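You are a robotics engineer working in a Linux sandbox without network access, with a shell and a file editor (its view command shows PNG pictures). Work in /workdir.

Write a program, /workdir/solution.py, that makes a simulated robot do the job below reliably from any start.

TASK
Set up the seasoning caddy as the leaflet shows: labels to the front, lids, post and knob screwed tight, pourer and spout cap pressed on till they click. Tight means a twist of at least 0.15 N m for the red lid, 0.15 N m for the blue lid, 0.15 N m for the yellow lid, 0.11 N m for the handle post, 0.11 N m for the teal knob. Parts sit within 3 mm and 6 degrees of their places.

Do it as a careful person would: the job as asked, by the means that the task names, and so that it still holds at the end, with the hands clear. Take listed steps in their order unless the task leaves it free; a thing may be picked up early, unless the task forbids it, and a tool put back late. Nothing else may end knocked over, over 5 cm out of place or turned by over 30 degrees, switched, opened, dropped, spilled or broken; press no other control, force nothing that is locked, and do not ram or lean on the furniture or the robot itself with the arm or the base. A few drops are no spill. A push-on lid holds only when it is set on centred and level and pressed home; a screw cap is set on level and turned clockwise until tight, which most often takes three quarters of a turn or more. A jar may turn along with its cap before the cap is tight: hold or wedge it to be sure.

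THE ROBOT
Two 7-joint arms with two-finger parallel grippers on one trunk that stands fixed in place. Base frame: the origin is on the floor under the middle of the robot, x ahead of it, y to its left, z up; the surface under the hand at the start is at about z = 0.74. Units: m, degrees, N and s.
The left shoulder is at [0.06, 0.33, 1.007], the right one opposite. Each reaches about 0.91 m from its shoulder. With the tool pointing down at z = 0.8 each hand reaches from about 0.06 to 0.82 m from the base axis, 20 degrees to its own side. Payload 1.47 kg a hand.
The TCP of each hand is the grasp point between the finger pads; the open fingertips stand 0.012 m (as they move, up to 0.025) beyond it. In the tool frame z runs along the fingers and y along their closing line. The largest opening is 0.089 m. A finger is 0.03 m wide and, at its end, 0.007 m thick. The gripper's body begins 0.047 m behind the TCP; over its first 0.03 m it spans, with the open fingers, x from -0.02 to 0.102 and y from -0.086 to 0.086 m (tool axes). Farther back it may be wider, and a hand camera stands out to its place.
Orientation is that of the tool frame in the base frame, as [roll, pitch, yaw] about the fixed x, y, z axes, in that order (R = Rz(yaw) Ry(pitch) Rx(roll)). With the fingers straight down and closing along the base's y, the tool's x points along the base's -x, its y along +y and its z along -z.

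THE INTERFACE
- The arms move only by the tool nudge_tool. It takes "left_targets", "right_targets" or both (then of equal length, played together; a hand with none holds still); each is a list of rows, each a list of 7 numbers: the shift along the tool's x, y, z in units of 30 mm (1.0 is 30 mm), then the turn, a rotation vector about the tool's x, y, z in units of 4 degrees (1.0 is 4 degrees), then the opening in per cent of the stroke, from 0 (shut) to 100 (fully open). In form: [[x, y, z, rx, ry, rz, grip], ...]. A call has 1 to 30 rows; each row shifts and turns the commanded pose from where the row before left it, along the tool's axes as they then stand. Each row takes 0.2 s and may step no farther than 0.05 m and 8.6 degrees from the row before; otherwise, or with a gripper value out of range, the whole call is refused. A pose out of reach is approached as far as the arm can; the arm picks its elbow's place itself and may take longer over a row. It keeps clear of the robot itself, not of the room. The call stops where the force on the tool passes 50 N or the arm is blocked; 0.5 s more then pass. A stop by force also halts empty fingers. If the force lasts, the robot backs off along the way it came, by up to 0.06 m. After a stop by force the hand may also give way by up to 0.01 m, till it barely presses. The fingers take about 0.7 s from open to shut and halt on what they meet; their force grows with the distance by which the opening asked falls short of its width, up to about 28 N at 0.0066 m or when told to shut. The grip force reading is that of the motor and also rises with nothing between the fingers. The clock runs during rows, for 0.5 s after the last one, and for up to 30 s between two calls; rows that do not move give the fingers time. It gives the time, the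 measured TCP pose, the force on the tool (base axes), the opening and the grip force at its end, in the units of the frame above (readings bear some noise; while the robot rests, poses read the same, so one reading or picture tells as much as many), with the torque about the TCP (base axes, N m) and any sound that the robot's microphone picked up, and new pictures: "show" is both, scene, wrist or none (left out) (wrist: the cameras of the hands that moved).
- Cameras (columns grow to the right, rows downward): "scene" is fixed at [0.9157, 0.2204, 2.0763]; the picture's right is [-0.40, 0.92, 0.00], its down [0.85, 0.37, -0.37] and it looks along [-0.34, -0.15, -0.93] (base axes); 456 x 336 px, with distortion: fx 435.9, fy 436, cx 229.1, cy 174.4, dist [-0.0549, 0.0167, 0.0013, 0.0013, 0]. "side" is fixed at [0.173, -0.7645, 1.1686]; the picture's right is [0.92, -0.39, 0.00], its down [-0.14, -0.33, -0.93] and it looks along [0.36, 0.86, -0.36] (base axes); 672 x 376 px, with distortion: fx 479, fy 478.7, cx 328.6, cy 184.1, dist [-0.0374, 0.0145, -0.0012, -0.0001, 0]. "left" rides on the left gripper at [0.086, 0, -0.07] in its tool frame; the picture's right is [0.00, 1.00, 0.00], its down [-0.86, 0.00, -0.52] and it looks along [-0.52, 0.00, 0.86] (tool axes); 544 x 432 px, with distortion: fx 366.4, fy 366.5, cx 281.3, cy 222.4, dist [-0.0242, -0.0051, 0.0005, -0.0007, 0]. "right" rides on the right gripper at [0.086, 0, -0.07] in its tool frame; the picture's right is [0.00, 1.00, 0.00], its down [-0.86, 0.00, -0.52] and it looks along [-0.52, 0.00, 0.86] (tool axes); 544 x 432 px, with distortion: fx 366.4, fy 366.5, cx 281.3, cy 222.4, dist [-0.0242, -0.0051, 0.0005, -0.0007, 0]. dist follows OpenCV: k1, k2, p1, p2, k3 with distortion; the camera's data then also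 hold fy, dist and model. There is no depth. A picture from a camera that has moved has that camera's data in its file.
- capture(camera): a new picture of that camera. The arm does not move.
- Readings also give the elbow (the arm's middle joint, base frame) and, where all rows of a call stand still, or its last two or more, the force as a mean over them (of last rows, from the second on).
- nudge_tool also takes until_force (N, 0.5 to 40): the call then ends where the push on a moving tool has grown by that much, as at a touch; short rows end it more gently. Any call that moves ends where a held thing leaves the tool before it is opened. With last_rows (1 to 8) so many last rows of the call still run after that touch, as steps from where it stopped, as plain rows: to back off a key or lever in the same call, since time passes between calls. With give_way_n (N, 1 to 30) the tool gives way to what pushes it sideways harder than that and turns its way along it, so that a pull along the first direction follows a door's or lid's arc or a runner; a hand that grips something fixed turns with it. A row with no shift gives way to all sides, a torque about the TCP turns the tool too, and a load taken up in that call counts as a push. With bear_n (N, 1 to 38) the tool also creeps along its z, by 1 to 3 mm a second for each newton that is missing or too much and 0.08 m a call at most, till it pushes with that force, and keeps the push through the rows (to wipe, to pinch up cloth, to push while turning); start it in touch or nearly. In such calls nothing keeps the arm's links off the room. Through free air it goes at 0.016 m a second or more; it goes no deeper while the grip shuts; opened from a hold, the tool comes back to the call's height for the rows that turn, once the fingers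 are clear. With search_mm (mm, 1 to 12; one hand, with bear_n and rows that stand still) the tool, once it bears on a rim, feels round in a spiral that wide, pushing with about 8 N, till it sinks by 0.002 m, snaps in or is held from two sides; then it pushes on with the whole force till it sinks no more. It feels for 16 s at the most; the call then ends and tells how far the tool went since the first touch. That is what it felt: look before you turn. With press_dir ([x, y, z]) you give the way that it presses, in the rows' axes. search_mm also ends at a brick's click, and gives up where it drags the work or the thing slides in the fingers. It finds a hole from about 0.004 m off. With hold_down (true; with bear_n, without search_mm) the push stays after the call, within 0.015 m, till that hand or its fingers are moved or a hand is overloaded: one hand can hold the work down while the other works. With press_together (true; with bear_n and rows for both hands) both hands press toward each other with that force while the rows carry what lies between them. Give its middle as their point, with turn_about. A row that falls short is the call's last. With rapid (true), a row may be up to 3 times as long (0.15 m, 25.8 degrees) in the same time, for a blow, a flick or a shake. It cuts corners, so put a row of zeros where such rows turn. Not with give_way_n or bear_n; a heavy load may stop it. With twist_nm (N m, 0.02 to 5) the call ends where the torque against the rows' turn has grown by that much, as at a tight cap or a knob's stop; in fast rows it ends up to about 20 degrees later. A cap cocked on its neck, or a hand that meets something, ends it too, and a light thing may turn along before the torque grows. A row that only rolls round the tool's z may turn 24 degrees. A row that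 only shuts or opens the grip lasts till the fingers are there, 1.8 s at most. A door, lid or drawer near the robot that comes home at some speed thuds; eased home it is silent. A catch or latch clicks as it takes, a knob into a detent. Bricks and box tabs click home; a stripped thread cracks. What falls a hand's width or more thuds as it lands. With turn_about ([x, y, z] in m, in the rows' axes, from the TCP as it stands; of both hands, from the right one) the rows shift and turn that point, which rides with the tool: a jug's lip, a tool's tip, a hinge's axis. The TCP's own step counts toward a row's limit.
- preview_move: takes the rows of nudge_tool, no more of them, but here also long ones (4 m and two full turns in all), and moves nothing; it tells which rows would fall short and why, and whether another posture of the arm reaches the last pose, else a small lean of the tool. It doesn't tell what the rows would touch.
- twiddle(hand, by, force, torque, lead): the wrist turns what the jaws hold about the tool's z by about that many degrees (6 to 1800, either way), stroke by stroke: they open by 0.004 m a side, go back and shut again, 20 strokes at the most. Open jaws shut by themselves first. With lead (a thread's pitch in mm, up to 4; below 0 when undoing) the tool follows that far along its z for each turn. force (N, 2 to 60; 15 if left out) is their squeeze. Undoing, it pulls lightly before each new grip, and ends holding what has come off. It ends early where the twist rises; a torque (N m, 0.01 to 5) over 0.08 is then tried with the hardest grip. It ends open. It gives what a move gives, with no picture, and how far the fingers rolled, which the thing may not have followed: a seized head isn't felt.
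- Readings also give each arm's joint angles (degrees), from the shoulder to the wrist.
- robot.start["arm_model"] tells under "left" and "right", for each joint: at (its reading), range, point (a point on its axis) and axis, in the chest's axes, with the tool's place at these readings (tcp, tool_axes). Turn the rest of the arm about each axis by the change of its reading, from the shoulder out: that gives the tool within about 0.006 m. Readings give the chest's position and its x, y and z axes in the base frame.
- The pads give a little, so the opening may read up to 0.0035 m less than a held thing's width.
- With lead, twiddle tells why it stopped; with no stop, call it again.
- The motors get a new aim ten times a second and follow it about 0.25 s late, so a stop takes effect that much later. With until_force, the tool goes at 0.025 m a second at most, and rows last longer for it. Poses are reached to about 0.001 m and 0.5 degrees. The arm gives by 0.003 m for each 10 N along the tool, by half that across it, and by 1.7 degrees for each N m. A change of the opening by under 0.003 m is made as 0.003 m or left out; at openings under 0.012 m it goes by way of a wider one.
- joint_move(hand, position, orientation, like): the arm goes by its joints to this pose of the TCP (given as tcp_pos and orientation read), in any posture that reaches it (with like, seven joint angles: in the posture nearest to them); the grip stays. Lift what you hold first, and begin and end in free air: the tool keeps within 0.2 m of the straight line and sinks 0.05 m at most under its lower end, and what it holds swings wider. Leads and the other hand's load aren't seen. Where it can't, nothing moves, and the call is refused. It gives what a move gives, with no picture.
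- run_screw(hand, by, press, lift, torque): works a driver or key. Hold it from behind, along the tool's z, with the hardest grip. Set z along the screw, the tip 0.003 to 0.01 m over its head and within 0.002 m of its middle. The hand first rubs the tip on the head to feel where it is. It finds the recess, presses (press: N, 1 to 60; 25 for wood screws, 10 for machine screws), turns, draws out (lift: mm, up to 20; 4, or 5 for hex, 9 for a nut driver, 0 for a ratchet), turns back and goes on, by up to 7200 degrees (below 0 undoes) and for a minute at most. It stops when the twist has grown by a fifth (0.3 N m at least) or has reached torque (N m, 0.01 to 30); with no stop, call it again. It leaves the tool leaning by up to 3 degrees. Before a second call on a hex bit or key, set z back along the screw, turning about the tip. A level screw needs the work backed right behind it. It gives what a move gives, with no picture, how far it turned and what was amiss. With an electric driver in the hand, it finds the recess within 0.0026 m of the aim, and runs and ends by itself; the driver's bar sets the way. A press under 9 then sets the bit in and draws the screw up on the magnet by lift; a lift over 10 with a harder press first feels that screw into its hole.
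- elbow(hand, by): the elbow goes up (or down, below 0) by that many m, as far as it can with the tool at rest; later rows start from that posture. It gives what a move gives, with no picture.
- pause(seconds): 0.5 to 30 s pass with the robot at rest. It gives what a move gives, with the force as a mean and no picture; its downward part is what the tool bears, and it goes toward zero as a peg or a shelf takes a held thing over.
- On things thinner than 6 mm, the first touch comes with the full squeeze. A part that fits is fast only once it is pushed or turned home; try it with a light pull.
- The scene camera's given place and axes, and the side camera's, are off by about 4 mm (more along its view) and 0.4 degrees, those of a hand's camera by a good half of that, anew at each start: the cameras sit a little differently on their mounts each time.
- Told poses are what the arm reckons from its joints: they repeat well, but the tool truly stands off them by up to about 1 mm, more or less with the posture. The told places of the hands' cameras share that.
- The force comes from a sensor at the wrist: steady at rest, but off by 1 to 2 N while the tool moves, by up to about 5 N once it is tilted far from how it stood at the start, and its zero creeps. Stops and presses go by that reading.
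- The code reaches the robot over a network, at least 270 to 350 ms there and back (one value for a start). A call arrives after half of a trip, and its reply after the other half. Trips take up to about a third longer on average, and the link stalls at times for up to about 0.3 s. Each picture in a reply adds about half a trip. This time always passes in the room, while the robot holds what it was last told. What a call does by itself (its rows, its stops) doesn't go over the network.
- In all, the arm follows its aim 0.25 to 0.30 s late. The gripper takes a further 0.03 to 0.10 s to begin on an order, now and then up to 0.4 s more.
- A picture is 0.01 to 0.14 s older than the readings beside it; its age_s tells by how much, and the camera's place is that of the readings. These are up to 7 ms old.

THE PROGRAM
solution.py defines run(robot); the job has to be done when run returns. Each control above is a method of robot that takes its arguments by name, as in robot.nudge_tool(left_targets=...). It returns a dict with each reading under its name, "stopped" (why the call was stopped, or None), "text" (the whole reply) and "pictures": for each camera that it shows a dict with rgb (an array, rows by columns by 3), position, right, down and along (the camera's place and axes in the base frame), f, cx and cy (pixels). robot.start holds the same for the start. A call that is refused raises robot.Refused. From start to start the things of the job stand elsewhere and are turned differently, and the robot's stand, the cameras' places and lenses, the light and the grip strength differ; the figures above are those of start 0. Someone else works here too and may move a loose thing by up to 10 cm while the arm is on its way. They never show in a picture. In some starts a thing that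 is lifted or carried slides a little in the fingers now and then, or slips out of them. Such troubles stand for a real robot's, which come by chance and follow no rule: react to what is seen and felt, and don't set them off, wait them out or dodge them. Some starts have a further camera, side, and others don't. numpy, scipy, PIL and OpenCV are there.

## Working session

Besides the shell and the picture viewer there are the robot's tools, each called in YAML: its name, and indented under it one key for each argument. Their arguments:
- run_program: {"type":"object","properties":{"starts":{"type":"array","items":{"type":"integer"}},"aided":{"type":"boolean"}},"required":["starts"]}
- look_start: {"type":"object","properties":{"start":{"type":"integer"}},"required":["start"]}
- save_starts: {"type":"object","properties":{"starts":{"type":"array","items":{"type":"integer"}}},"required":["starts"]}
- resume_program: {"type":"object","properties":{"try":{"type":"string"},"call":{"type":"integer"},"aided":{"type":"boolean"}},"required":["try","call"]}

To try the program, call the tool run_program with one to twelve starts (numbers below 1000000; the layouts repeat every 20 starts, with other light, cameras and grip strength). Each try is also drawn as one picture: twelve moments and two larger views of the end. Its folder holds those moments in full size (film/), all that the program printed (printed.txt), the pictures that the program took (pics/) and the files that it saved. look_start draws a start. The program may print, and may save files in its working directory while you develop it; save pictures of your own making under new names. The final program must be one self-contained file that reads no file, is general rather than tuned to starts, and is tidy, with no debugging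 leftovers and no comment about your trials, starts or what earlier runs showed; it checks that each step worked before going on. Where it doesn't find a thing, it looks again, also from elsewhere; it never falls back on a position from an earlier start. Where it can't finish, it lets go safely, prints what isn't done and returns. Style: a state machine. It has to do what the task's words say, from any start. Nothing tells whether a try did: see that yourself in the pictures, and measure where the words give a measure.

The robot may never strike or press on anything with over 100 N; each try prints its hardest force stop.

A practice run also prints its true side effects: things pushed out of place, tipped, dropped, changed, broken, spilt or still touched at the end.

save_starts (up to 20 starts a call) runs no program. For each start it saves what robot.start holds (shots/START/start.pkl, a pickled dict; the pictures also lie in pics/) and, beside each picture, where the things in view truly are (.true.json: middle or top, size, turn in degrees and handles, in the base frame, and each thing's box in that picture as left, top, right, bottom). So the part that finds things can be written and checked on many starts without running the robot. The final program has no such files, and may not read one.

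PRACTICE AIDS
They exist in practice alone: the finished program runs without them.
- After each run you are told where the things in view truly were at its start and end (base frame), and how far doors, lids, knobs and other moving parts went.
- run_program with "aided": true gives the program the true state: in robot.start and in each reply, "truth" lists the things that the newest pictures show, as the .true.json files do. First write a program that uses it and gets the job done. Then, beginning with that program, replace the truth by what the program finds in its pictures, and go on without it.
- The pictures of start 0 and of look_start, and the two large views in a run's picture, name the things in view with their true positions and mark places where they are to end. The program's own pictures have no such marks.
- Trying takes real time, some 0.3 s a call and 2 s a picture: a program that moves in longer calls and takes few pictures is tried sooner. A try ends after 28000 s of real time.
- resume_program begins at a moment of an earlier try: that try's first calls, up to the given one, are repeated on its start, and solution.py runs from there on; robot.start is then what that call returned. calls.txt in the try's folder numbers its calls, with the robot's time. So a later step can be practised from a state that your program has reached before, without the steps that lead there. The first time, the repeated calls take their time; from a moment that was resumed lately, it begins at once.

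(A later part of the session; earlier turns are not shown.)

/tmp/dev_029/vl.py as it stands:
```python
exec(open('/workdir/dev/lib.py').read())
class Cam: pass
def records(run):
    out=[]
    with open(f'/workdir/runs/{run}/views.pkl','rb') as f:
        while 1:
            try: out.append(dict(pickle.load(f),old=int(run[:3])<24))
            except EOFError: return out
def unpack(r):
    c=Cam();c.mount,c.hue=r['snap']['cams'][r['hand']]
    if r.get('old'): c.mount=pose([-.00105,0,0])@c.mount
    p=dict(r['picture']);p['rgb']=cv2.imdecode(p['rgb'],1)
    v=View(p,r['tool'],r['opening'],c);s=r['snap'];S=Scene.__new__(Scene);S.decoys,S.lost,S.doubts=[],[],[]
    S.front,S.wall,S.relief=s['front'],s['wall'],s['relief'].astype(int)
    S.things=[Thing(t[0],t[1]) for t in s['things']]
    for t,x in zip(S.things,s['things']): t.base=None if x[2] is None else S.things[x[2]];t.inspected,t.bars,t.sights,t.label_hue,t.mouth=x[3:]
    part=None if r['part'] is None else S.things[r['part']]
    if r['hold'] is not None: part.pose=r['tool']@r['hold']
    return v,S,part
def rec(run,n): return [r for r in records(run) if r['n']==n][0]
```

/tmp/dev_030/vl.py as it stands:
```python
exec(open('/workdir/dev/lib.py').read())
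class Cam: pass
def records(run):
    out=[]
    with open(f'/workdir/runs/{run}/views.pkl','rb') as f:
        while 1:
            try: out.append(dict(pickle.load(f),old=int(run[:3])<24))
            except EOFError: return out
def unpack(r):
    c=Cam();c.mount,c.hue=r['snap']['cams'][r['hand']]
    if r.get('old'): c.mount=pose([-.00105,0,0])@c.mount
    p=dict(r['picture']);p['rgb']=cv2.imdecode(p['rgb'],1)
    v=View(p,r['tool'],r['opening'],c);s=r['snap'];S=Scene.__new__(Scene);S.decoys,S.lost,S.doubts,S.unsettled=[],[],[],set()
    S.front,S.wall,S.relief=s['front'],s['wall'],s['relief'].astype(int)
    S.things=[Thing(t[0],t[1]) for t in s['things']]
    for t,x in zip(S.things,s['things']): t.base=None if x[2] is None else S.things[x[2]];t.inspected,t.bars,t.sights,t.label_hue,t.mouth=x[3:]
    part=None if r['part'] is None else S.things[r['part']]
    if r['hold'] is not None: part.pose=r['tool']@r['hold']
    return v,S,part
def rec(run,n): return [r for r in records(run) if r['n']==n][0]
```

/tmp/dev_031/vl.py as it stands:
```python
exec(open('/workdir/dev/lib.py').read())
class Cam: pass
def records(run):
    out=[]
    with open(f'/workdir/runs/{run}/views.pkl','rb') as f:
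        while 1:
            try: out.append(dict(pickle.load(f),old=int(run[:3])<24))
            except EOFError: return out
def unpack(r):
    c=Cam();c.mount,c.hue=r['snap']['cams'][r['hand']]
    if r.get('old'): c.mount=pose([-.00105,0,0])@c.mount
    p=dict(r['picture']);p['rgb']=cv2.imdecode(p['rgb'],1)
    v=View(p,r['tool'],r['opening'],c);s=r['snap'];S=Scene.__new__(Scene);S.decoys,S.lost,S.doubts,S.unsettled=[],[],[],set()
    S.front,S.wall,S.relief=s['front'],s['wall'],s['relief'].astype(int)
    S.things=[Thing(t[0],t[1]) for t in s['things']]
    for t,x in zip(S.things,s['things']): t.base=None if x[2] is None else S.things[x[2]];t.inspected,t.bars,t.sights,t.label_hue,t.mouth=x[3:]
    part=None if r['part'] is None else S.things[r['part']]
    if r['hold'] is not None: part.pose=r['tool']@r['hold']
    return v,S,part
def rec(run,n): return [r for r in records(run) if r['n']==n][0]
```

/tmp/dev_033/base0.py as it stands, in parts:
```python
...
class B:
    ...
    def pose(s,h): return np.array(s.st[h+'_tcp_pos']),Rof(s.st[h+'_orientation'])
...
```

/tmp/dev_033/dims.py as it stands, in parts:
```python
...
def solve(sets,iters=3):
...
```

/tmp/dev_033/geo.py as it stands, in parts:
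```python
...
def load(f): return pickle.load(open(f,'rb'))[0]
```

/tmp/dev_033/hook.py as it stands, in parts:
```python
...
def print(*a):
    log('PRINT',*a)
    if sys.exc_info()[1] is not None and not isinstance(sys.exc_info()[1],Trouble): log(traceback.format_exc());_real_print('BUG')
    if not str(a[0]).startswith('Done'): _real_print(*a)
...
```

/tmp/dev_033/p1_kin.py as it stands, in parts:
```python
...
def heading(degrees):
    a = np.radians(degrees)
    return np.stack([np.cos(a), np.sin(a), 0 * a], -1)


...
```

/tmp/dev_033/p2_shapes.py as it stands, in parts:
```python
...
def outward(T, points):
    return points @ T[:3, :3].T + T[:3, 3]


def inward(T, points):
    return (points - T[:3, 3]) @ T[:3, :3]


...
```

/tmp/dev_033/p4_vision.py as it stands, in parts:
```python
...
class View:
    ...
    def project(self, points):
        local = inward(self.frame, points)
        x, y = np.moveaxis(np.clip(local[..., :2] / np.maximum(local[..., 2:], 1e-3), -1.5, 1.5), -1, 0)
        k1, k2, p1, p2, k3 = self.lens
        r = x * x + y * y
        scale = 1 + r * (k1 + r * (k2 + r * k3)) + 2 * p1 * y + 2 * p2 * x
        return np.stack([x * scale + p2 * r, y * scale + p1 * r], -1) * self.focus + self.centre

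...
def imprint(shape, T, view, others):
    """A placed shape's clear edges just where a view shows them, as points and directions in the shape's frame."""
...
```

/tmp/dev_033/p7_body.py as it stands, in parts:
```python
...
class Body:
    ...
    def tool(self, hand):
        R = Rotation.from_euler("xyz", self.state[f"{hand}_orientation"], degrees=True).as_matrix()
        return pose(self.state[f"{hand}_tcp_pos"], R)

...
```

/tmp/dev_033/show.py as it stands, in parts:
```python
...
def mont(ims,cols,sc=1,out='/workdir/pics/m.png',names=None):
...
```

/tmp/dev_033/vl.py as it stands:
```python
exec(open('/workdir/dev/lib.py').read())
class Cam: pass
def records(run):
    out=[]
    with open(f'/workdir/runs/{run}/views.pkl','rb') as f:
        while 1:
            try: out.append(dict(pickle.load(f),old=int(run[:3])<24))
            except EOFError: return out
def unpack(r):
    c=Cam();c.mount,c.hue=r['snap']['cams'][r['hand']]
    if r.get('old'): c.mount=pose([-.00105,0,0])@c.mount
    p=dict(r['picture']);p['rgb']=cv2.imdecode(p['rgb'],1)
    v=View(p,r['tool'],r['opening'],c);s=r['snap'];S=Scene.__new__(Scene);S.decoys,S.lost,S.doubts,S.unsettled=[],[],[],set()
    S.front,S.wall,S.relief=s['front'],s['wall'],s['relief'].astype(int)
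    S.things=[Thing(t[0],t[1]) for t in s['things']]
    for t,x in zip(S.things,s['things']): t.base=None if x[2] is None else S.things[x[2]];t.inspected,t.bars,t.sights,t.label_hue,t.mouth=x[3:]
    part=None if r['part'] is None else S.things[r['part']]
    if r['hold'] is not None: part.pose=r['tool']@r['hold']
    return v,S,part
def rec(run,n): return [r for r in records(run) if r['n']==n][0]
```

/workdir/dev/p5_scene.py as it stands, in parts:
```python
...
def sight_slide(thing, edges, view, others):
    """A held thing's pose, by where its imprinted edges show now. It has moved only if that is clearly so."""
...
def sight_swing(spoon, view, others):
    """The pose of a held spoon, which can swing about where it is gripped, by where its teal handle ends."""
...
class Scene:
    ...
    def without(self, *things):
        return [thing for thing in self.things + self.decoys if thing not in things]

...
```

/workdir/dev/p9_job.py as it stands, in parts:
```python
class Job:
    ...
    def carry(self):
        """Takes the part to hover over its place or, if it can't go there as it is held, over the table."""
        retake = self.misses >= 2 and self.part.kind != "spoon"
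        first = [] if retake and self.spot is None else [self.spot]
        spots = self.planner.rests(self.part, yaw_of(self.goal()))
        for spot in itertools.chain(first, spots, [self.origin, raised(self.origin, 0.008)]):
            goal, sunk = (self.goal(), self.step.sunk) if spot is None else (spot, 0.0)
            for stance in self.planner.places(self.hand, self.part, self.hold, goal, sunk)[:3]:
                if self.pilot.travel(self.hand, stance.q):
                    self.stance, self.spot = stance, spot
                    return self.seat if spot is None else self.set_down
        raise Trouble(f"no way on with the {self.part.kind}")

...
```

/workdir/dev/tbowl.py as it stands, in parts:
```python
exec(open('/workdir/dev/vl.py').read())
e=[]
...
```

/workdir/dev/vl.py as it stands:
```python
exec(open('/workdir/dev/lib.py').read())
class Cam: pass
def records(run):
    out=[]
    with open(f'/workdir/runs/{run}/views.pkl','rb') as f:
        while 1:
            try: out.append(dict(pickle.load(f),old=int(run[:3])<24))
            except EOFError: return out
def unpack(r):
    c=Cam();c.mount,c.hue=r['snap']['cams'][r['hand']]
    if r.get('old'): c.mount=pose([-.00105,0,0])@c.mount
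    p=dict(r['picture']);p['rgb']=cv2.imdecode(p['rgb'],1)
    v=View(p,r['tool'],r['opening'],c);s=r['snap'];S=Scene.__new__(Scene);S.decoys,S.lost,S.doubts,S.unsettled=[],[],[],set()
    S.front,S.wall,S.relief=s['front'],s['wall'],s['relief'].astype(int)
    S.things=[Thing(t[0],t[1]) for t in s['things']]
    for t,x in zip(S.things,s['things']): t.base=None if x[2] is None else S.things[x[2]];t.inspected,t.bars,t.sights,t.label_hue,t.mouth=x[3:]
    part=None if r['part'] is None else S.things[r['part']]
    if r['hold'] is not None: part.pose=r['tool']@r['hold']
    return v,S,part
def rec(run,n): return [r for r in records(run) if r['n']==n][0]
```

View /workdir/pics/m.png

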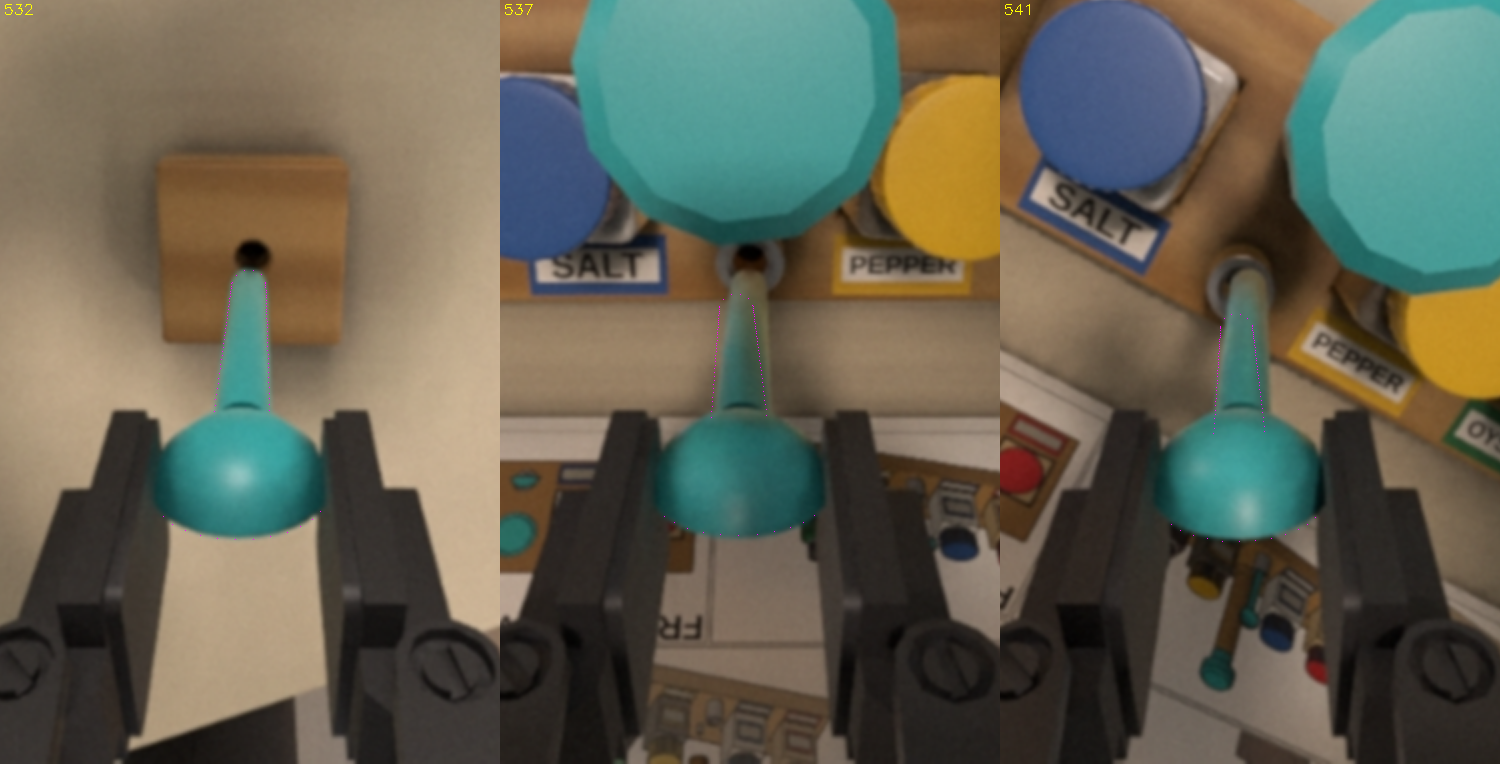

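```bash
cd /workdir; export OMP_NUM_THREADS=1 OPENBLAS_NUM_THREADS=1; cat > dev/spoonset.py <<'E'
exec(open('/workdir/dev/vl.py').read())
C=[]
for d in sorted(glob.glob('runs/02[6-9]_*')+glob.glob('runs/03*_*')):
    if not os.path.exists(d+'/views.pkl'): continue
    R=[r for r in records(d[5:]) if r['part'] is not None and r['snap']['things'][r['part']][0]=='spoon' and r['state'] in('grasp','seat','feel_in','set_down')]
    seqs=[]
    for r in R:
        if r['state']=='grasp' and r['hold'] is None: seqs.append([r])
        elif seqs and r['hold'] is not None: seqs[-1].append(r)
    for s in seqs:
        t=[x for x in s[0]['truth'] if x['kind']=='spoon']
        if len(s)>2 and t and t[0]['tilt']<12 and .02<s[0]['opening']<.032:
            s=[r for r in s if r['hand']==s[0]['hand'] and r['opening']>.02 and any(x['kind']=='spoon' for x in r['truth'])]
            C.append((d[5:].replace('_start','_'),s[:6]))
pickle.dump(C,open('data/spoon2.pkl','wb'));print(len(C),sum(len(s) for _,s in C))
for name,s in C:
    c=[inward(r['tool'],np.array([x for x in r['truth'] if x['kind']=='spoon'][0]['centre'])) for r in s]
    print(name,' | '.join(str(((x-c[0])*1e3).round(1)) for x in c[1:]))
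E
python3 dev/spoonset.py; sed -n 1,200p dev/p4_vision.py
```

```text
61 213
026_1 [0.3 0.1 0. ] | [-0.2  0.8  0.4]
026_12 [-0.1 -0.1  0. ] | [-0.4  0.5  0.1] | [-0.3  0.3  0.4] | [-0.3  0.7  0.1] | [-0.3  0.5  0.1]
026_2 [ 0.5 -0.5 -0.3] | [ 0.4 -0.1  0.4] | [ 0.2 -0.4 -0.1] | [ 0.6  0.  -0.1] | [ 0.4 -0.1 -0.4]
026_28 [ 0.5  0.1 -0.1] | [-0.3 -0.   0.2] | [-0.7  0.1  0.4] | [ 1.1  0.3 -0.1] | [1.2 0.5 0.1]
026_29 [0.5 0.  0.6] | [0.7 0.5 0.6] | [ 0.3  0.7 -0.4] | [0.8 0.2 0.2] | [1.  0.5 0.2]
026_30 [-0.2  0.2 -0.1] | [0.1 0.4 0. ] | [ 0.8  0.1 -0.2] | [0.5 0.2 0.8] | [0.3 1.  0.8]
026_34 [-0.1 -0.  -0.3] | [ 0.4 -1.3 -0.6] | [ 0.8 -0.5 -0.5] | [ 0.2 -1.  -0. ]
026_35 [ 0.6 -0.6  0.1] | [-0.4 -0.4  0.1] | [-0.8 -0.2 -0.2] | [-1.  -0.5  0.5]
026_37 [-0.8  0.6  0.4] | [-0.2 -0.6  0.4] | [-0.8 -0.3 -0. ] | [-0.7  0.7  0. ]
026_38 [0.1 0.4 0.6] | [0.5 1.  0.9] | [0.7 1.9 0. ] | [ 0.4  2.2 -0.3]
026_7 [ 0.6 -0.1 -0.4] | [0.5 0.2 0.5] | [ 0.7 -0.   0.3] | [ 0.2 -0.1 -0.2]
029_40 [ 0.4 -0.4  0.2] | [-0.5 -0.6  0.2]
029_41 [-0.5 -0.7  0.9] | [-2.5 -1.  -0.1]
029_43 [ 0.9 -0.5 -0.1] | [ 0.6 -0.5  0.2]
029_44 [0.3 0.  0.7] | [0.  0.5 0.6]
029_45 [-0.2 -0.  -0.4] | [-0.3  0.6  0.3]
029_46 [-0.3 -0.4  0.7] | [-0.1 -0.3  0.5]
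029_49 [ 0.7 -0.1 -0.4] | [-0.2 -0.5  0.5]
029_51 [-0.  -0.1  0.3] | [0.9 0.4 0.1]
029_51 [-0.3  0.5 -0.3] | [-0.2 -0.3  0.2]
029_51 [-0.4 -0.2  0.3] | [-0.5 -0.6  0. ]
029_53 [ 0.2 -0.   0.1] | [-0.2 -0.3  0.2]
029_55 [-0.2  0.1  0. ] | [0.4 0.5 0.3]
029_56 [-0.1 -0.2  0.4] | [-0.1 -0.3 -0.1]
030_63 [-0.4  0.3  0.4] | [-0.5  1.3 -0.4] | [-0.5  1.  -0.1] | [ 0.1  1.3 -0.4]
030_64 [0.  0.  0.6] | [-0.3  0.  -0.1]
030_65 [ 0.1 -0.5  0.7] | [-0.8 -0.3  0.1]
030_67 [-0.  -0.8  0.4] | [ 0.  -0.6  0. ]
030_70 [-0.4 -0.6  0.4] | [-1.5 -1.3  1.2]
031_83 [-0.1 -0.9 -0. ] | [-0.9  0.7  0.3] | [-0.1  0.5 -0.3]
031_84 [ 0.4 -0.4  0.5] | [ 0.4 -0.1  0.4]
031_85 [-0.2  0.1  0. ] | [ 0.6 -0.4  0.2]
031_85 [ 0.1 -0.2  0.7] | [-0.8 -0.3 -0.2]
032_100 [0.4 0.2 0.4] | [ 0.3  0.4 -0.3]
032_101 [0.6 0.3 0.2] | [ 0.8 -0.3  0.3]
032_102 [-0.1 -0.5  0.4] | [ 0.6 -0.5  0.2]
032_104 [0.2 0.3 0.5] | [0.1 0.7 0.3]
032_104 [-0.4 -0.1 -0.1] | [0.  0.  0.5]
032_104 [-0.4 -0.6  0.4] | [-0.8 -0.2  0.3]
032_105 [-0.   0.2 -0.1] | [-0.4  0.1  0.6]
032_106 [-0.  -0.2  0.2] | [-0.6 -0.6  0.8]
032_107 [ 0.7 -0.  -0.1] | [0.3 0.8 0.6]
032_108 [ 0.3 -0.2  0.7] | [0.7 0.3 0.2]
032_108 [-0.5  0.   0.3] | [-0.6  0.2  0.3]
032_109 [-0.2  0.  -0.1] | [ 0.7 -0.1  0.2]
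032_110 [-0.4  0.5  0.3] | [0.1 1.1 0.4]
032_111 [-0.3 -0.4  0.2] | [ 0.4 -0.9  0.2]
033_112 [-0.2  0.3  0.1] | [0.5 0.2 0.6]
033_113 [-0.2  0.2 -0.1] | [-0.8 -0.2 -0.3]
033_114 [-0.1 -1.  -0.3] | [0.8 0.6 0.2]
033_114 [0.1 0.6 0.6] | [-0.2  0.  -0.2]
033_115 [-0.4  0.5 -0. ] | [ 0.6  1.2 -0.6]
033_116 [-0.   0.1  0.2] | [-0.9  1.1  0.6]
033_117 [-0.3  0.4 -0.2] | [-0.1  0.2  0.5]
033_118 [-0.1  0.   0.2] | [-0.3 -0.   0.8]
033_118 [-0.1 -0.8  0.4] | [-0.  -0.3  0. ]
033_119 [-0.4  0.3  0.5] | [0.  0.3 1. ]
033_124 [0.  0.2 0.2] | [-0.7  0.3  0.7] | [-0.4  0.3 -0.1] | [-0.1 -0.1  0.5]
033_128 [ 0.3  0.  -0. ] | [-0.4 -1.3  1.9]
033_144 [ 0.5 -0.7  0.5] | [ 0.1 -0.7  0.5]
033_148 [-0.6  0.7  0.5] | [-0.5  0.4  0.1]


TINT = np.array([[1, -1, 0], [0, -1, 1], [1 / 3, 1 / 3, 1 / 3]], np.float32)
CAMERA_PLACE = np.array([0.086, 0, -0.07])
# Straight pieces of a wide open finger's outline as the camera sees it, in mm along the tool's axes.
FINGER_OUTLINE = np.array([[(11.0, 44.4, 11.15), (-9.0, 44.4, 11.15)], [(-14.95, 44.4, 7.0), (-14.95, 44.4, -9.0)],
                           [(13.95, 48.0, 11.75), (13.95, 51.5, 11.75)], [(13.95, 52.45, 11.0), (13.95, 52.45, -1.0)],
                           [(13.95, 53.4, -7.0), (13.95, 53.4, -16.0)]])


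def sample(image, uv):
    """The picture's values at any array of pixel places."""
    flat = np.resize(uv.reshape(-1, 2).astype(np.float32), (uv.size // 1024 + 1, 512, 2))
    values = cv2.remap(image, flat, None, cv2.INTER_LINEAR, borderMode=cv2.BORDER_REPLICATE)
    return values.reshape(-1, *image.shape[2:])[:uv.size // 2].reshape(*uv.shape[:-1], *image.shape[2:])


def table_in(image, hue, widths):
    """The table's hue in a picture, sought from a guess, with a coarse map of tints and of where it shows."""
    small = cv2.resize(np.log(image + 8) @ TINT.T, None, fx=0.125, fy=0.125, interpolation=cv2.INTER_AREA)
    rough = np.abs(small[..., 2] - cv2.medianBlur(small[..., 2], 5))
    for width in widths:
        weight = np.exp(-np.sum((small[..., :2] - hue) ** 2, axis=2) / (2 * width ** 2) - (rough / 0.04) ** 2)
        weight = np.float32(weight * (small[..., 2] > 3.9) + 1e-9)
        hue = np.average(small[..., :2].reshape(-1, 2), axis=0, weights=weight.ravel())
    return hue, small, weight


def tints(image, hue):
    """Redness, blueness and brightness of each pixel against the table round it, on a log scale."""
    _, small, weight = table_in(image, hue, (0.03,))
    table = np.r_[hue, np.average(small[..., 2], weights=weight)]
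    for blur, amount in ((10, [0.02, 0.02, 1e-3]), (3, [0.3, 0.3, 0.02])):
        table = (cv2.GaussianBlur(weight[..., None] * small, (0, 0), blur) + amount * table) / (
            cv2.GaussianBlur(weight, (0, 0), blur)[..., None] + amount)
    return np.log(image + 8) @ TINT.T - cv2.resize(np.float32(table), image.shape[1::-1])


def likeness(tint, colour):
    """How well tints fit a colour, from 0 to 1; cameras differ in how strong they make it."""
    hue, (darkest, brightest) = np.array(COLOURS[colour][:2], np.float32), COLOURS[colour][2:]
    strength = np.clip(tint[..., :2] @ hue / (hue @ hue + 1e-9), 0.55, 1.4)
    spread = 0.03 + 0.12 * np.linalg.norm(hue)
    off = np.maximum(np.maximum(darkest - tint[..., 2], tint[..., 2] - brightest), 0) / 0.15
    like = np.exp(-0.5 * (np.sum((tint[..., :2] - strength[..., None] * hue) ** 2, axis=-1) / spread ** 2 + off ** 2))
    return like if colour == "table" else like * (1 - likeness(tint, "table"))


def twisted(T, twist):
    """A pose shifted, and turned about its own origin, along the base's axes."""
    return pose(T[:3, 3] + twist[:3], Rotation.from_rotvec(twist[3:]).as_matrix() @ T[:3, :3])


def aimed(eye, target, yaw):
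    """A tool pose, turned as near to `yaw` as it can be, whose camera sees a target from this place."""
    R = pointing_down(yaw)
    ray, wanted = R @ unit([-0.42, 0, 1]), unit(target - eye)
    axis = unit(np.cross(ray, wanted))
    R = turn(axis, angle_about(axis, ray, wanted)) @ R
    return pose(eye - R @ CAMERA_PLACE, R)


def told_mount(picture, tool):
    axes = Rotation.from_matrix(np.array([picture["right"], picture["down"], picture["along"]]).T)
    return np.linalg.solve(tool, pose(picture["position"], axes.as_matrix()))


class Camera:
    """What is known of a hand's camera: its mount on the tool, and the hue that it gives the table."""

    def __init__(self, picture, tool):
        self.mount, self.hue = told_mount(picture, tool), np.array([0.07, -0.16])

    def calibrate(self, views):
        """Takes both from views over the table with the fingers wide open, and gives these views anew."""
        told = np.array([told_mount(view.picture, view.tool) for view in views])
        self.mount = pose(told[:, :3, 3].mean(axis=0), Rotation.from_matrix(told[:, :3, :3]).mean().as_matrix())
        self.hue = np.median([table_in(view.image, self.hue, (0.08, 0.05, 0.03, 0.03))[0] for view in views], axis=0)
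        view = View(views[0].picture, pose(), views[0].opening, self)
        view.image = np.mean([view.image for view in views], axis=0)
        ends = np.vstack([FINGER_OUTLINE, FINGER_OUTLINE * [1, -1, 1]]) / 1000
        points = np.linspace(ends[:, 0], ends[:, 1], 10).reshape(-1, 3)
        tangents = np.tile(unit(ends[:, 1] - ends[:, 0]), (10, 1))
        free = np.diag([0.008, 0.006, 0.008, 0.004, 0.004, 0.004])
        seen_at, support = fit(lambda T: [Outline(view, T, points, tangents)], pose(), free)
        if support > 0.5:
            self.mount = np.linalg.solve(seen_at, self.mount)
        return [View(view.picture, view.tool, view.opening, self) for view in views]


class View:
    """A picture of a hand's camera, with the tool's pose and the fingers' opening."""

    def __init__(self, picture, tool, opening, camera):
        self.picture, self.tool, self.opening = picture, tool, opening
        self.frame = tool @ camera.mount
        self.eye = self.frame[:3, 3]
        self.focus = np.array([picture["f"], picture.get("fy", picture["f"])])
        self.centre = np.array([picture["cx"], picture["cy"]])
        self.lens = picture.get("dist", np.zeros(5))
        self.image = cv2.GaussianBlur(picture["rgb"].astype(np.float32), (0, 0), 0.7)
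        self.size = np.array(self.image.shape[1::-1])
        self.tint = tints(self.image, camera.hue)
        self.likeness = functools.lru_cache(maxsize=2)(functools.partial(likeness, self.tint))
        self.drawn = None, None

    def project(self, points):
        local = inward(self.frame, points)
        x, y = np.moveaxis(np.clip(local[..., :2] / np.maximum(local[..., 2:], 1e-3), -1.5, 1.5), -1, 0)
        k1, k2, p1, p2, k3 = self.lens
        r = x * x + y * y
        scale = 1 + r * (k1 + r * (k2 + r * k3)) + 2 * p1 * y + 2 * p2 * x
        return np.stack([x * scale + p2 * r, y * scale + p1 * r], -1) * self.focus + self.centre

    def frames(self, uv, border=3):
        return ((uv > border) & (uv < self.size - 1 - border)).all(axis=-1)

    def depths(self, things):
        """For each pixel, the distance beyond which the fingers or one of these things hide everything."""
        state = [thing.pose.tobytes() for thing in things]
        if self.drawn[0] == state:
            return self.drawn[1]
        depth = np.full(self.size[::-1], np.inf, np.float32)
        self.drawn = state, depth
        parts = [(np.linalg.norm(wire - self.eye, axis=1).max(), wire)
                 for shape, T in [(gripper(self.opening), self.tool)] + [(t.shape, t.pose) for t in things]
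                 for wire in (outward(T, prism.wire) for prism in shape.in_sight)]
        for far, wire in sorted(parts, key=lambda part: -part[0]):
            hull = cv2.convexHull(np.rint(self.project(wire)).astype(np.int32))
            cv2.fillConvexPoly(depth, hull, float(far))
            cv2.polylines(depth, [hull], True, float(far), 7)
        return depth

    def pixels(self, points):
        """Each point's row and column, and whether it is in the picture."""
        uv = self.project(points)
        column, row = np.moveaxis(np.clip(np.rint(uv), 0, self.size - 1).astype(int), -1, 0)
        return (row, column), self.frames(uv)

    def plainly_shows(self, points, things):
        """Each point's pixel, and whether the point lies before the fingers and all of these things."""
        at, inside = self.pixels(points)
        return at, inside & (self.depths(things)[at] > np.linalg.norm(points - self.eye, axis=-1))

    def shows(self, points, shape, T, others, slack=0.0004):
        """Which of a placed shape's points, `slack` deep in it at most, are in the picture and hidden by nothing."""
        seen = self.frames(self.project(points))
        way = outward(T, shape.middle) - self.eye
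        for other, at, grown in [(shape, T, -slack), (gripper(self.opening), self.tool, 0.002)] + [
                (thing.shape, thing.pose, 0.002) for thing in others]:
            middle = outward(at, other.middle) - self.eye
            aside = middle - way * np.clip(middle @ way / (way @ way), 0, 1)
            if not seen.any() or np.linalg.norm(aside) > shape.radius + other.radius:
                continue
            eye, local = inward(at, self.eye), inward(at, points)
            for prism in other.in_sight:
                seen &= ~prism.hides(eye, local, grown)
        return seen


class Outline:
    """Edges that a body at T should show in a view, and how they move in it with the body."""

    def __init__(self, view, T, points, tangents):
        self.view, self.points, self.tangents = view, outward(T, points), tangents
        self.uv = view.project(self.points)
        slopes = (view.project(self.points[:, None] + 1e-4 * np.eye(3)) - self.uv[:, None]) / 1e-4
        along = np.einsum("ni,nij->nj", tangents @ T[:3, :3].T, slopes)
        self.normals = unit(along[:, ::-1] * [1, -1])
        self.push = np.einsum("nij,nj->ni", slopes, self.normals)
        self.motion = np.c_[self.push, np.cross(self.points - T[:3, 3], self.push)]
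        self.length = np.minimum(np.linalg.norm(along, axis=1) * EDGE_SPACING / 2.5, 1)

    def contrast(self, reach):
        """The steps in colour across each edge, every half pixel to `reach` pixels either side."""
        offsets = np.arange(-2 * reach - 1, 2 * reach + 2) / 2
        line = sample(self.view.image, self.uv[:, None] + offsets[:, None] * self.normals[:, None])
        middle = line[:, 2 * reach - 3:2 * reach + 6].mean(axis=(1, 2))
        return np.linalg.norm(line[:, 2:] - line[:, :-2], axis=2) / (middle[:, None] + 25)

    def offsets(self, reach):
        """How many pixels away the nearest clear edge lies, and how clear it is, from 0 to 1."""
        step = self.contrast(reach + 1)
        before, here, after = step[:, :-2], step[:, 1:-1], step[:, 2:]
        places = np.arange(-2 * reach - 1, 2 * reach + 2) / 2 + 0.25 * (after - before) / np.maximum(
            2 * here - before - after, 1e-6)
        clear = np.where((here >= before) & (here > after), here ** 2 / (here ** 2 + FAINT ** 2), 0)
        best = np.argmax(clear * np.sqrt(here) / (1 + (places / reach) ** 2), axis=1)[:, None]
        return np.clip(np.take_along_axis(places, best, 1)[:, 0], -9, 9), np.take_along_axis(clear, best, 1)[:, 0]

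    def measure(self, reach=2):
        """The offsets, and the weight that each deserves."""
        offsets, clear = self.offsets(reach)
        return offsets, self.length * clear / (1 + (offsets / (0.45 * reach)) ** 2) ** 2


def outlines(shape, T, views, others):
    found = []
    for view in views:
        if view.frames(view.project(outward(T, shape.middle)), -1500 * shape.radius):
```

```bash
cd /workdir; sed -n 200,321p dev/p4_vision.py; grep -n -i "spoon" dev/p3_kinds.py dev/p6_plan.py dev/p7_body.py dev/p8_steps.py; cat dev/lib.py | head -60
```

```text
        if view.frames(view.project(outward(T, shape.middle)), -1500 * shape.radius):
            eye = inward(T, view.eye)
            points, tangents = (np.vstack(a) for a in zip(*(p.edge_points(eye) for p in shape.prisms if p.edges)))
            seen = view.shows(outward(T, points), shape, T, others)
            if seen.any():
                found.append(Outline(view, T, points[seen], tangents[seen]))
    return found


def imprint(shape, T, view, others):
    """A placed shape's clear edges just where a view shows them, as points and directions in the shape's frame."""
    for outline in outlines(shape, T, [view], others):
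        offsets, clear = outline.offsets(3)
        points = outline.points + outline.push * (offsets / dot(outline.push, outline.push))[:, None]
        kept = (clear > 0.4) & (np.abs(offsets) < 3)
        if kept.any():
            return inward(T, points[kept]), outline.tangents[kept]
    return None


def fit(outlines_at, T, free):
    """Moves a body till its edges lie on those seen. `free` holds the twists by which it may be off at most.

    Gives the pose and the share of its edges that the pictures bear out."""
    found = outlines_at(T)
    if not found:
        return T, 0.0
    motion = np.vstack([o.motion for o in found]) @ free.T
    spans = np.abs(motion).max(axis=0)
    reach = int(min(spans.sum(), 60)) + 3
    step = np.vstack([np.sqrt(np.minimum(o.contrast(reach), 0.4)) * o.length[:, None] for o in found])
    pitch = max(1.0, (np.prod(2 * spans[spans > 3] + 1) / 6000) ** (1 / max(np.sum(spans > 3), 1)))
    grid = np.stack(np.meshgrid(*(np.linspace(-1, 1, 2 * math.ceil(s / pitch) + 1) if s > 3 else 0.0
                                  for s in spans)), -1)
    grid, some = grid.reshape(-1, len(free)), np.arange(0, len(step), 1 + len(step) // 500)
    columns = np.clip(np.rint(2 * (grid @ motion[some].T + reach)), 0, 4 * reach).astype(int)
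    amount = grid[np.argmax(step[some, columns].sum(axis=1) * (1 - 0.02 * dot(grid, grid)))]
    for reach in (4, 3, 2, 2):
        found = outlines_at(twisted(T, amount @ free))
        if not found:
            return T, 0.0
        motion = np.vstack([o.motion for o in found]) @ free.T
        offsets, weights = (np.concatenate(a) for a in zip(*(o.measure(reach) for o in found)))
        amount = amount + np.linalg.solve((motion.T * weights) @ motion + np.eye(len(free)),
                                          (motion.T * weights) @ offsets - amount)
    return twisted(T, amount @ free), weights.sum() / max(sum(o.length.sum() for o in found), 12)


def on_table(shift, degrees=0.0):
    """The twists of a thing that stays on the table."""
    return np.diag([shift, shift, 0, 0, 0, math.radians(degrees)])[[0, 1, 5] if degrees else [0, 1]]


def agreement(shape, T, views, others):
    """How well the pictures show a placed shape's colours, from 0 to 1, and how many times over they show it."""
    shares, shown = [], []
    for prism, points, normals in shape.paint:
        upper = normals @ T[2, :3] > -0.9
        points, normals, total, like = outward(T, points[upper]), normals[upper] @ T[:3, :3].T, 0.0, 0.0
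        for view in views if upper.any() else ():
            facing = dot(normals, unit(view.eye - points))
            weight = facing * (facing > 0.2) * view.shows(points, shape, T, others)
            like += weight @ likeness(sample(view.tint, view.project(points)), prism.colour)
            total += weight.sum()
        shares += [like / total] if total > 1 else []
        shown += [total / len(points)] if upper.any() else []
    return np.mean(shares) if shares else 0.0, np.mean(shown)


def colour_layers(shape, rest):
    """Level cuts through a resting shape: colour, height, points inside and points just outside."""
    layers = []
    for prism, points, normals in shape.paint:
        wire, top = outward(rest, prism.wire), outward(rest, points[normals @ rest[2, :3] > 0.6])
        hull = cv2.convexHull(wire[:, :2].astype(np.float32))[:, 0]
        rim = np.linspace(hull, np.roll(hull, 1, axis=0), 4).reshape(-1, 2)
        centre = (hull.min(axis=0) + hull.max(axis=0)) / 2
        around = rim + 0.007 * unit(rim - centre)
        if len(top) > 2:
            layers.append((prism.colour, top[:, 2].mean(), top[:, :2], around))
        for z in np.arange(wire[:, 2].min() + 0.015, wire[:, 2].max() - 0.025, 0.04):
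            layers.append((prism.colour, z, centre + 0.7 * (rim - centre), around))
    return layers


def likely_places(kind, rest, views, others, low, high, count):
    """The poses on the table between two corners at which a kind's colours show best from above."""
    cell, shape = 0.003, SHAPES[kind]
    rest = pose([*-outward(rest, shape.middle)[:2], 0]) @ rest
    margin = math.ceil(shape.radius / cell) + 4
    xs, ys = (np.arange(a - margin * cell, b + margin * cell, cell) for a, b in zip(low, high))
    layers, maps = colour_layers(shape, rest), []
    for colour, z, _, _ in layers:
        grid = np.stack(np.broadcast_arrays(xs[:, None], ys, z), -1)
        maps.append(colour_map(colour, grid, views, others))
    period = PERIODS.get(kind, 1) if rest[2, 2] > 0.5 else 360
    yaws, scores = np.arange(0.0, period, np.clip(0.6 / shape.radius, 3, 15)), []
    for yaw in yaws:
        score = 0.0
        for like, (_, _, inside, around) in zip(maps, layers):
            kernel = np.zeros((2 * margin + 1,) * 2, np.float32)
            for points, weight in ((inside, 1.0), (around, -0.8)):
                cells = np.rint(points @ turn(UP, yaw)[:2, :2].T / cell).astype(int) + margin
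                np.add.at(kernel, tuple(cells.T), weight / len(points))
            score = score + cv2.filter2D(like, -1, kernel)
        scores.append(score[margin:-margin, margin:-margin] / len(layers))
    best, places = np.max(scores, axis=0), []
    while len(places) < count and best.max() > 0.08:
        i, j = np.unravel_index(best.argmax(), best.shape)
        yaw = yaws[np.argmax([score[i, j] for score in scores])]
        places.append((best[i, j], standing([xs[i + margin], ys[j + margin], 0], yaw) @ rest))
        best[max(i - 7, 0):i + 8, max(j - 7, 0):j + 8] = 0
    return places


def colour_map(colour, points, views, others):
    """How much each point shows a colour, over the views that have it in plain sight."""
    like, seen = 0.0, 0.5
    for view in views:
        at, free = view.plainly_shows(points, others)
        like, seen = like + free * view.likeness(colour)[at], seen + free
    return np.float32(like / seen)
dev/p3_kinds.py:39:    "spoon": Shape(Prism(0, 87, 4.9, colour="teal", edges="bs"),
dev/p3_kinds.py:53:# The leans at which a kind can come to rest on the table; the spoon may also lie with one end on its block.
dev/p3_kinds.py:55:         "sifter": (0, 180), "pourer": (0, 90, 119), "knob": (0, 66, 90, 180), "spoon": (0, 90, -90, 108, -108)}
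dev/p3_kinds.py:57:PERIODS = {"caddy": 360, "spoon": 360, **dict.fromkeys(POCKETS, 90)}
dev/p3_kinds.py:71:         "post": Grip(24.5, 110, 20), "knob": Grip(42.2, 23, 19), "spoon": Grip(27.5, 100, 10, (90, 270))}
dev/p3_kinds.py:72:# For what has fallen on its head, and for a spoon that lies: such a thing goes from one hand to the other.
dev/p3_kinds.py:74:               "knob": Grip(26.2, 8, -6), "spoon": Grip(9.8, 62, 2.5, (90, 270))}
dev/p3_kinds.py:80:    in_block = 0.005 * (kind == "spoon" and lean == 0)
dev/p3_kinds.py:88:        self.base, self.inspected, self.grip = None, kind not in ("cap", "spoon"), GRIPS.get(kind)
dev/p6_plan.py:210:        If need be, the spoon goes in leaning a little, or the wrong way round, to be taken anew from there."""
dev/p6_plan.py:212:        if thing.kind == "spoon" and sunk:
dev/p6_plan.py:257:        upright = [(0, by) for by in ((0, 45, 90, 135) if kind in PERIODS else (0,)) if kind != "spoon"]
dev/p6_plan.py:258:        lying = [(90, by) for by in range(0, 360, 45) if (kind == "spoon" or thing.lies) and 90 in LEANS[kind]]
dev/p8_steps.py:26:            Step(9, "spoon", "caddy", (0, -34, 30), 28)]
import glob,sys,os
sys.path.insert(0,'/workdir/dev')
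for f in sorted(glob.glob('/workdir/dev/p[0-9]_*.py')): exec(compile(open(f).read(),f,'exec'))
from data import *
from show import mont
np.set_printoptions(precision=2,suppress=True,linewidth=170)
def toolof(st,h): return pose(st[h+'_tcp_pos'],Rotation.from_euler('xyz',st[h+'_orientation'],degrees=True).as_matrix())
class TT:
    def __init__(s,kind,T): s.kind=s.name=kind;s.shape=SHAPES[kind];s.pose=T
def true_things(T):
    out=[]
    for t in T:
        c=np.array(t['centre'])
        if t['tilt']>45: P=pose(c,turn(UP,t['yaw'])@turn([0,1,0],90.))@pose([0,0,-t['size'][2]/2])
        else: P=standing([c[0],c[1],t['foot_top_z'][0]],t['yaw'])
        out.append(TT(t['kind'],P));out[-1].t=t
    return out
NOM=pose([.086,0,-.07],Rotation.from_matrix(np.array([[0,1,0],[-.8557,0,-.5175],[-.5175,0,.8557]]).T).as_matrix())
def told(p): return pose(p['position'],Rotation.from_matrix(np.array([p['right'],p['down'],p['along']]).T).as_matrix())
def load_views(i):
    d,T=survey(i);V=[]
    for h in HANDS[::-1]:
        c=[Camera(p,toolof(st,h)) for g,p,st,_ in d if g==h][0];W=c.calibrate([View(p,toolof(st,h),st[h+'_opening'],c) for g,p,st,_ in d if g==h])
        for v in W: v.hand=h
        V+=W
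    return V,true_things(T)
def fit_thing(t,V,TH,free,T=None):
    oth=[x for x in TH if x is not t]
    return fit(lambda T:outlines(t.shape,T,V,oth),t.pose if T is None else T,free)
def draw(v,things,sc=1,crop=None):
    im=cv2.resize(np.clip(v.image,0,255).astype(np.uint8),None,fx=sc,fy=sc,interpolation=cv2.INTER_CUBIC)
    for t in things:
      for o in outlines(t.shape,t.pose,[v],[x for x in things if x is not t]):
        for u in (o.uv+.5)*sc-.5: cv2.circle(im,(int(round(u[0])),int(round(u[1]))),0 if sc<3 else 1,(255,0,255),-1)
    if crop is not None:
        c=v.project(outward(crop[0].pose,crop[0].shape.middle))*sc
        im=cv2.getRectSubPix(im,(crop[1],crop[1]),(float(c[0]),float(c[1])))
    return im
```

```bash
cd /workdir; export OMP_NUM_THREADS=1 OPENBLAS_NUM_THREADS=1; cat > dev/tspoon.py <<'E'
exec(open('/workdir/dev/vl.py').read())
C=pickle.load(open('data/spoon2.pkl','rb'))
ims=[];names=[];errs=[]
for name,R in C:
    if name<'029': continue
    v,S,p=unpack(R[1]);hold=h0=R[1]['hold'];o=[];v,S,p=unpack(R[0]);E=imprint(p.shape,v.tool@hold,v,S.without(p))
    for r in R[1:4]:
        v,S,p=unpack(r);t=[x for x in r['truth'] if x['kind']=='spoon'][0];p.pose=v.tool@hold
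        p.pose=sight_slide(p,E,v,S.without(p));p.pose=sight_swing(p,v,S.without(p));h=np.linalg.solve(v.tool,p.pose)
        e=inward(pose(R=v.tool[:3,:3]),p.middle-t['centre'])*1e3;errs.append(e)
        o.append('%s e%s'%(((h-hold)[:2,3]*1e3).round(1),e[:2].round(1)))
        hold=h
        if r is R[2] or r is R[1]:
            uv=v.project(outward(p.pose,np.zeros(3)));x,y=uv.astype(int)
            im=cv2.resize(v.picture['rgb'][y-25:y+55,x-22:x+22],None,fx=2,fy=2,interpolation=cv2.INTER_CUBIC)
            q=(v.project(outward(p.pose,.0049*heading(np.arange(0,360,30))))-[x-22,y-25]+.5)*2
            for a in q: cv2.circle(im,tuple(np.rint(a-.5).astype(int)),0,(255,0,255))
            ims.append(im);names.append(name[2:])
    print(name,' | '.join(o))
errs=np.array(errs);print('rms',np.sqrt((errs**2).mean(0)).round(2),'max',np.abs(errs).max(0).round(1))
mont(ims,18,names=names)
E
python3 dev/tspoon.py
```

```text
029_40 [ 0.1 -0.2] e[-0.7  0.6] | [ 0.1 -0.2] e[0.3 0.7]
029_41 [ 0.7 -0.9] e[-1.4  0.2] | [0.3 1.9] e[0.6 1.3]
029_43 [ 0.3 -1.5] e[-0.2  0.1] | [1.  0.9] e[0.6 0.4]
029_44 [-1.2  0.4] e[-0.9  0. ] | [1.3 0.5] e[-0.1 -0.2]
029_45 [ 0.1 -0. ] e[1.4 0.3] | [0.2 0.1] e[ 1.6 -0.2]
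029_46 [-0.1  0.4] e[-0.1  0.6] | [ 0.4 -0.2] e[-0.1  0.4]
029_49 [-0.  -0.8] e[-0.  -0.1] | [ 0.4 -0. ] e[1.  0.2]
029_51 [ 0.1 -0.1] e[ 0.6 -0.3] | [ 0.1 -0.6] e[-0.3 -1.2]
029_51 [-1.2 -1.2] e[ 0.9 -0.6] | [0.1 0. ] e[0.9 0.2]
029_51 [-1.6 -0. ] e[0.8 0.3] | [-0.  0.] e[0.9 0.8]
029_53 [0.3 0.1] e[-0.5 -0.5] | [0.3 0.5] e[0.1 0. ]
029_55 [ 0.3 -0. ] e[-0.   0.2] | [ 0.1 -0.3] e[-0.6 -0.2]
029_56 [0.1 0.2] e[ 0.  -0.6] | [0.4 1.5] e[0.1 0.2]
030_63 [-2.7  0.2] e[-1.2 -0.2] | [-13.5   0.2] e[-6.9 -1.1] | [-15.9  -0. ] e[-17.1  -0.8]
030_64 [-0.2 -0.8] e[-0.5  0. ] | [0.1 0.3] e[-0.1  0.2]
030_65 [-0.1  0.3] e[-0.2  0.2] | [ 0.1 -0.1] e[ 0.7 -0.1]
030_67 [-0.4 -1.8] e[-0.3 -0.2] | [0.5 1.1] e[-0.2  0.1]
030_70 [ 0.3 -1.1] e[-0.5 -0.2] | [0.5 0.8] e[0.7 0.9]Traceback (most recent call last):
  File "/workdir/dev/tspoon.py", line 9, in <module>
    p.pose=sight_slide(p,E,v,S.without(p));p.pose=sight_swing(p,v,S.without(p));h=np.linalg.solve(v.tool,p.pose)
           ~~~~~~~~~~~^^^^^^^^^^^^^^^^^^^^
  File "/workdir/dev/p5_scene.py", line 152, in sight_slide
    best, support = thing.pose, fit(outline_at, thing.pose, slides * np.array([[0.0003], [0.0003], [0.002]]))[1]
                                ~~~^^^^^^^^^^^^^^^^^^^^^^^^^^^^^^^^^^^^^^^^^^^^^^^^^^^^^^^^^^^^^^^^^^^^^^^^^^
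  File "/workdir/dev/p4_vision.py", line 224, in fit
    found = outlines_at(T)
  File "/workdir/dev/p5_scene.py", line 142, in outline_at
    seen = view.shows(outward(T, edges[0]), thing.shape, T, others, 0.003)
                                 ~~~~~^^^
TypeError: 'NoneType' object is not subscriptable
```

```bash
cd /workdir; export OMP_NUM_THREADS=1 OPENBLAS_NUM_THREADS=1; sed -i 's/p.pose=sight_slide(p,E,v,S.without(p));p.pose=sight_swing/p.pose=sight_slide(p,E,v,S.without(p)) if E else p.pose;p.pose=sight_swing/' dev/tspoon.py; sed -i 's/    print(name,. | ..join(o))/    if not E or max(np.abs(e[:2]).max() for e in errs[-len(o):])>1.8: print(name,E is None," | ".join(o))/' dev/tspoon.py; python3 dev/tspoon.py; sed -n 36,42p dev/p3_kinds.py; cat dev/show.py
```

```text
030_63 False [-2.7  0.2] e[-1.2 -0.2] | [-13.5   0.2] e[-6.9 -1.1] | [-15.9  -0. ] e[-17.1  -0.8]
031_83 True [-0.  0.] e[-3.1  0.9] | [ 6.1 -0.5] e[ 0.3 -0.9] | [1.5 0.1] e[ 0.2 -0.6]
032_104 False [-3.1 -0.2] e[-1.9 -0.4] | [0.6 0. ] e[-1.6 -0.8]
033_124 False [-2.5 -0.3] e[-1.6  0.1] | [-6.7 -3.6] e[-3.7 -1.6] | [-10.1  -0.3] e[-13.3  -1.9]
rms [2.39 0.53 3.51] max [17.1  1.9 34.8]
                   Prism(81.2, 81.2, 20.5, edges="t"), Prism(77.5, 94, 15, colour="sauce"),
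                   Prism(95.9, 110, 12.15, colour="tan", edges="bst"), Prism(110, 112, 8.5, edges="t")),
    "post": Shape(Prism(0, 129.8, 12.45, colour="wood", edges="bst"), Prism(130, 142, 4, edges="s")),
    "spoon": Shape(Prism(0, 87, 4.9, colour="teal", edges="bs"),
                   Prism(-1, 5.7, 13.6, at=(0, 100), colour="teal", edges="t", facing_front=True)),
    "knob": Shape(Prism(0, 17, 13.1, colour="teal", edges="bs"), Prism(17.5, 29.3, 20.4, colour="teal", edges="bs"),
                  Prism(29.3, 33.8, 16.6, colour="teal", edges="t")),
import cv2,numpy as np
def mont(ims,cols,sc=1,out='/workdir/pics/m.png',names=None):
    ims=[cv2.resize(np.ascontiguousarray(i[:,:,::-1]) if i.ndim==3 else cv2.cvtColor(i,cv2.COLOR_GRAY2BGR),None,fx=sc,fy=sc,interpolation=cv2.INTER_CUBIC if sc>1 else cv2.INTER_AREA) for i in ims]
    if names is not None:
        for i,n in zip(ims,names): cv2.putText(i,str(n),(3,14),0,.5,(0,255,255),1)
    H=max(i.shape[0] for i in ims);W=max(i.shape[1] for i in ims)
    ims=[cv2.copyMakeBorder(i,0,H-i.shape[0],0,W-i.shape[1],0) for i in ims]
    while len(ims)%cols: ims.append(ims[0]*0)
    cv2.imwrite(out,np.vstack([np.hstack(ims[r:r+cols]) for r in range(0,len(ims),cols)]))
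```

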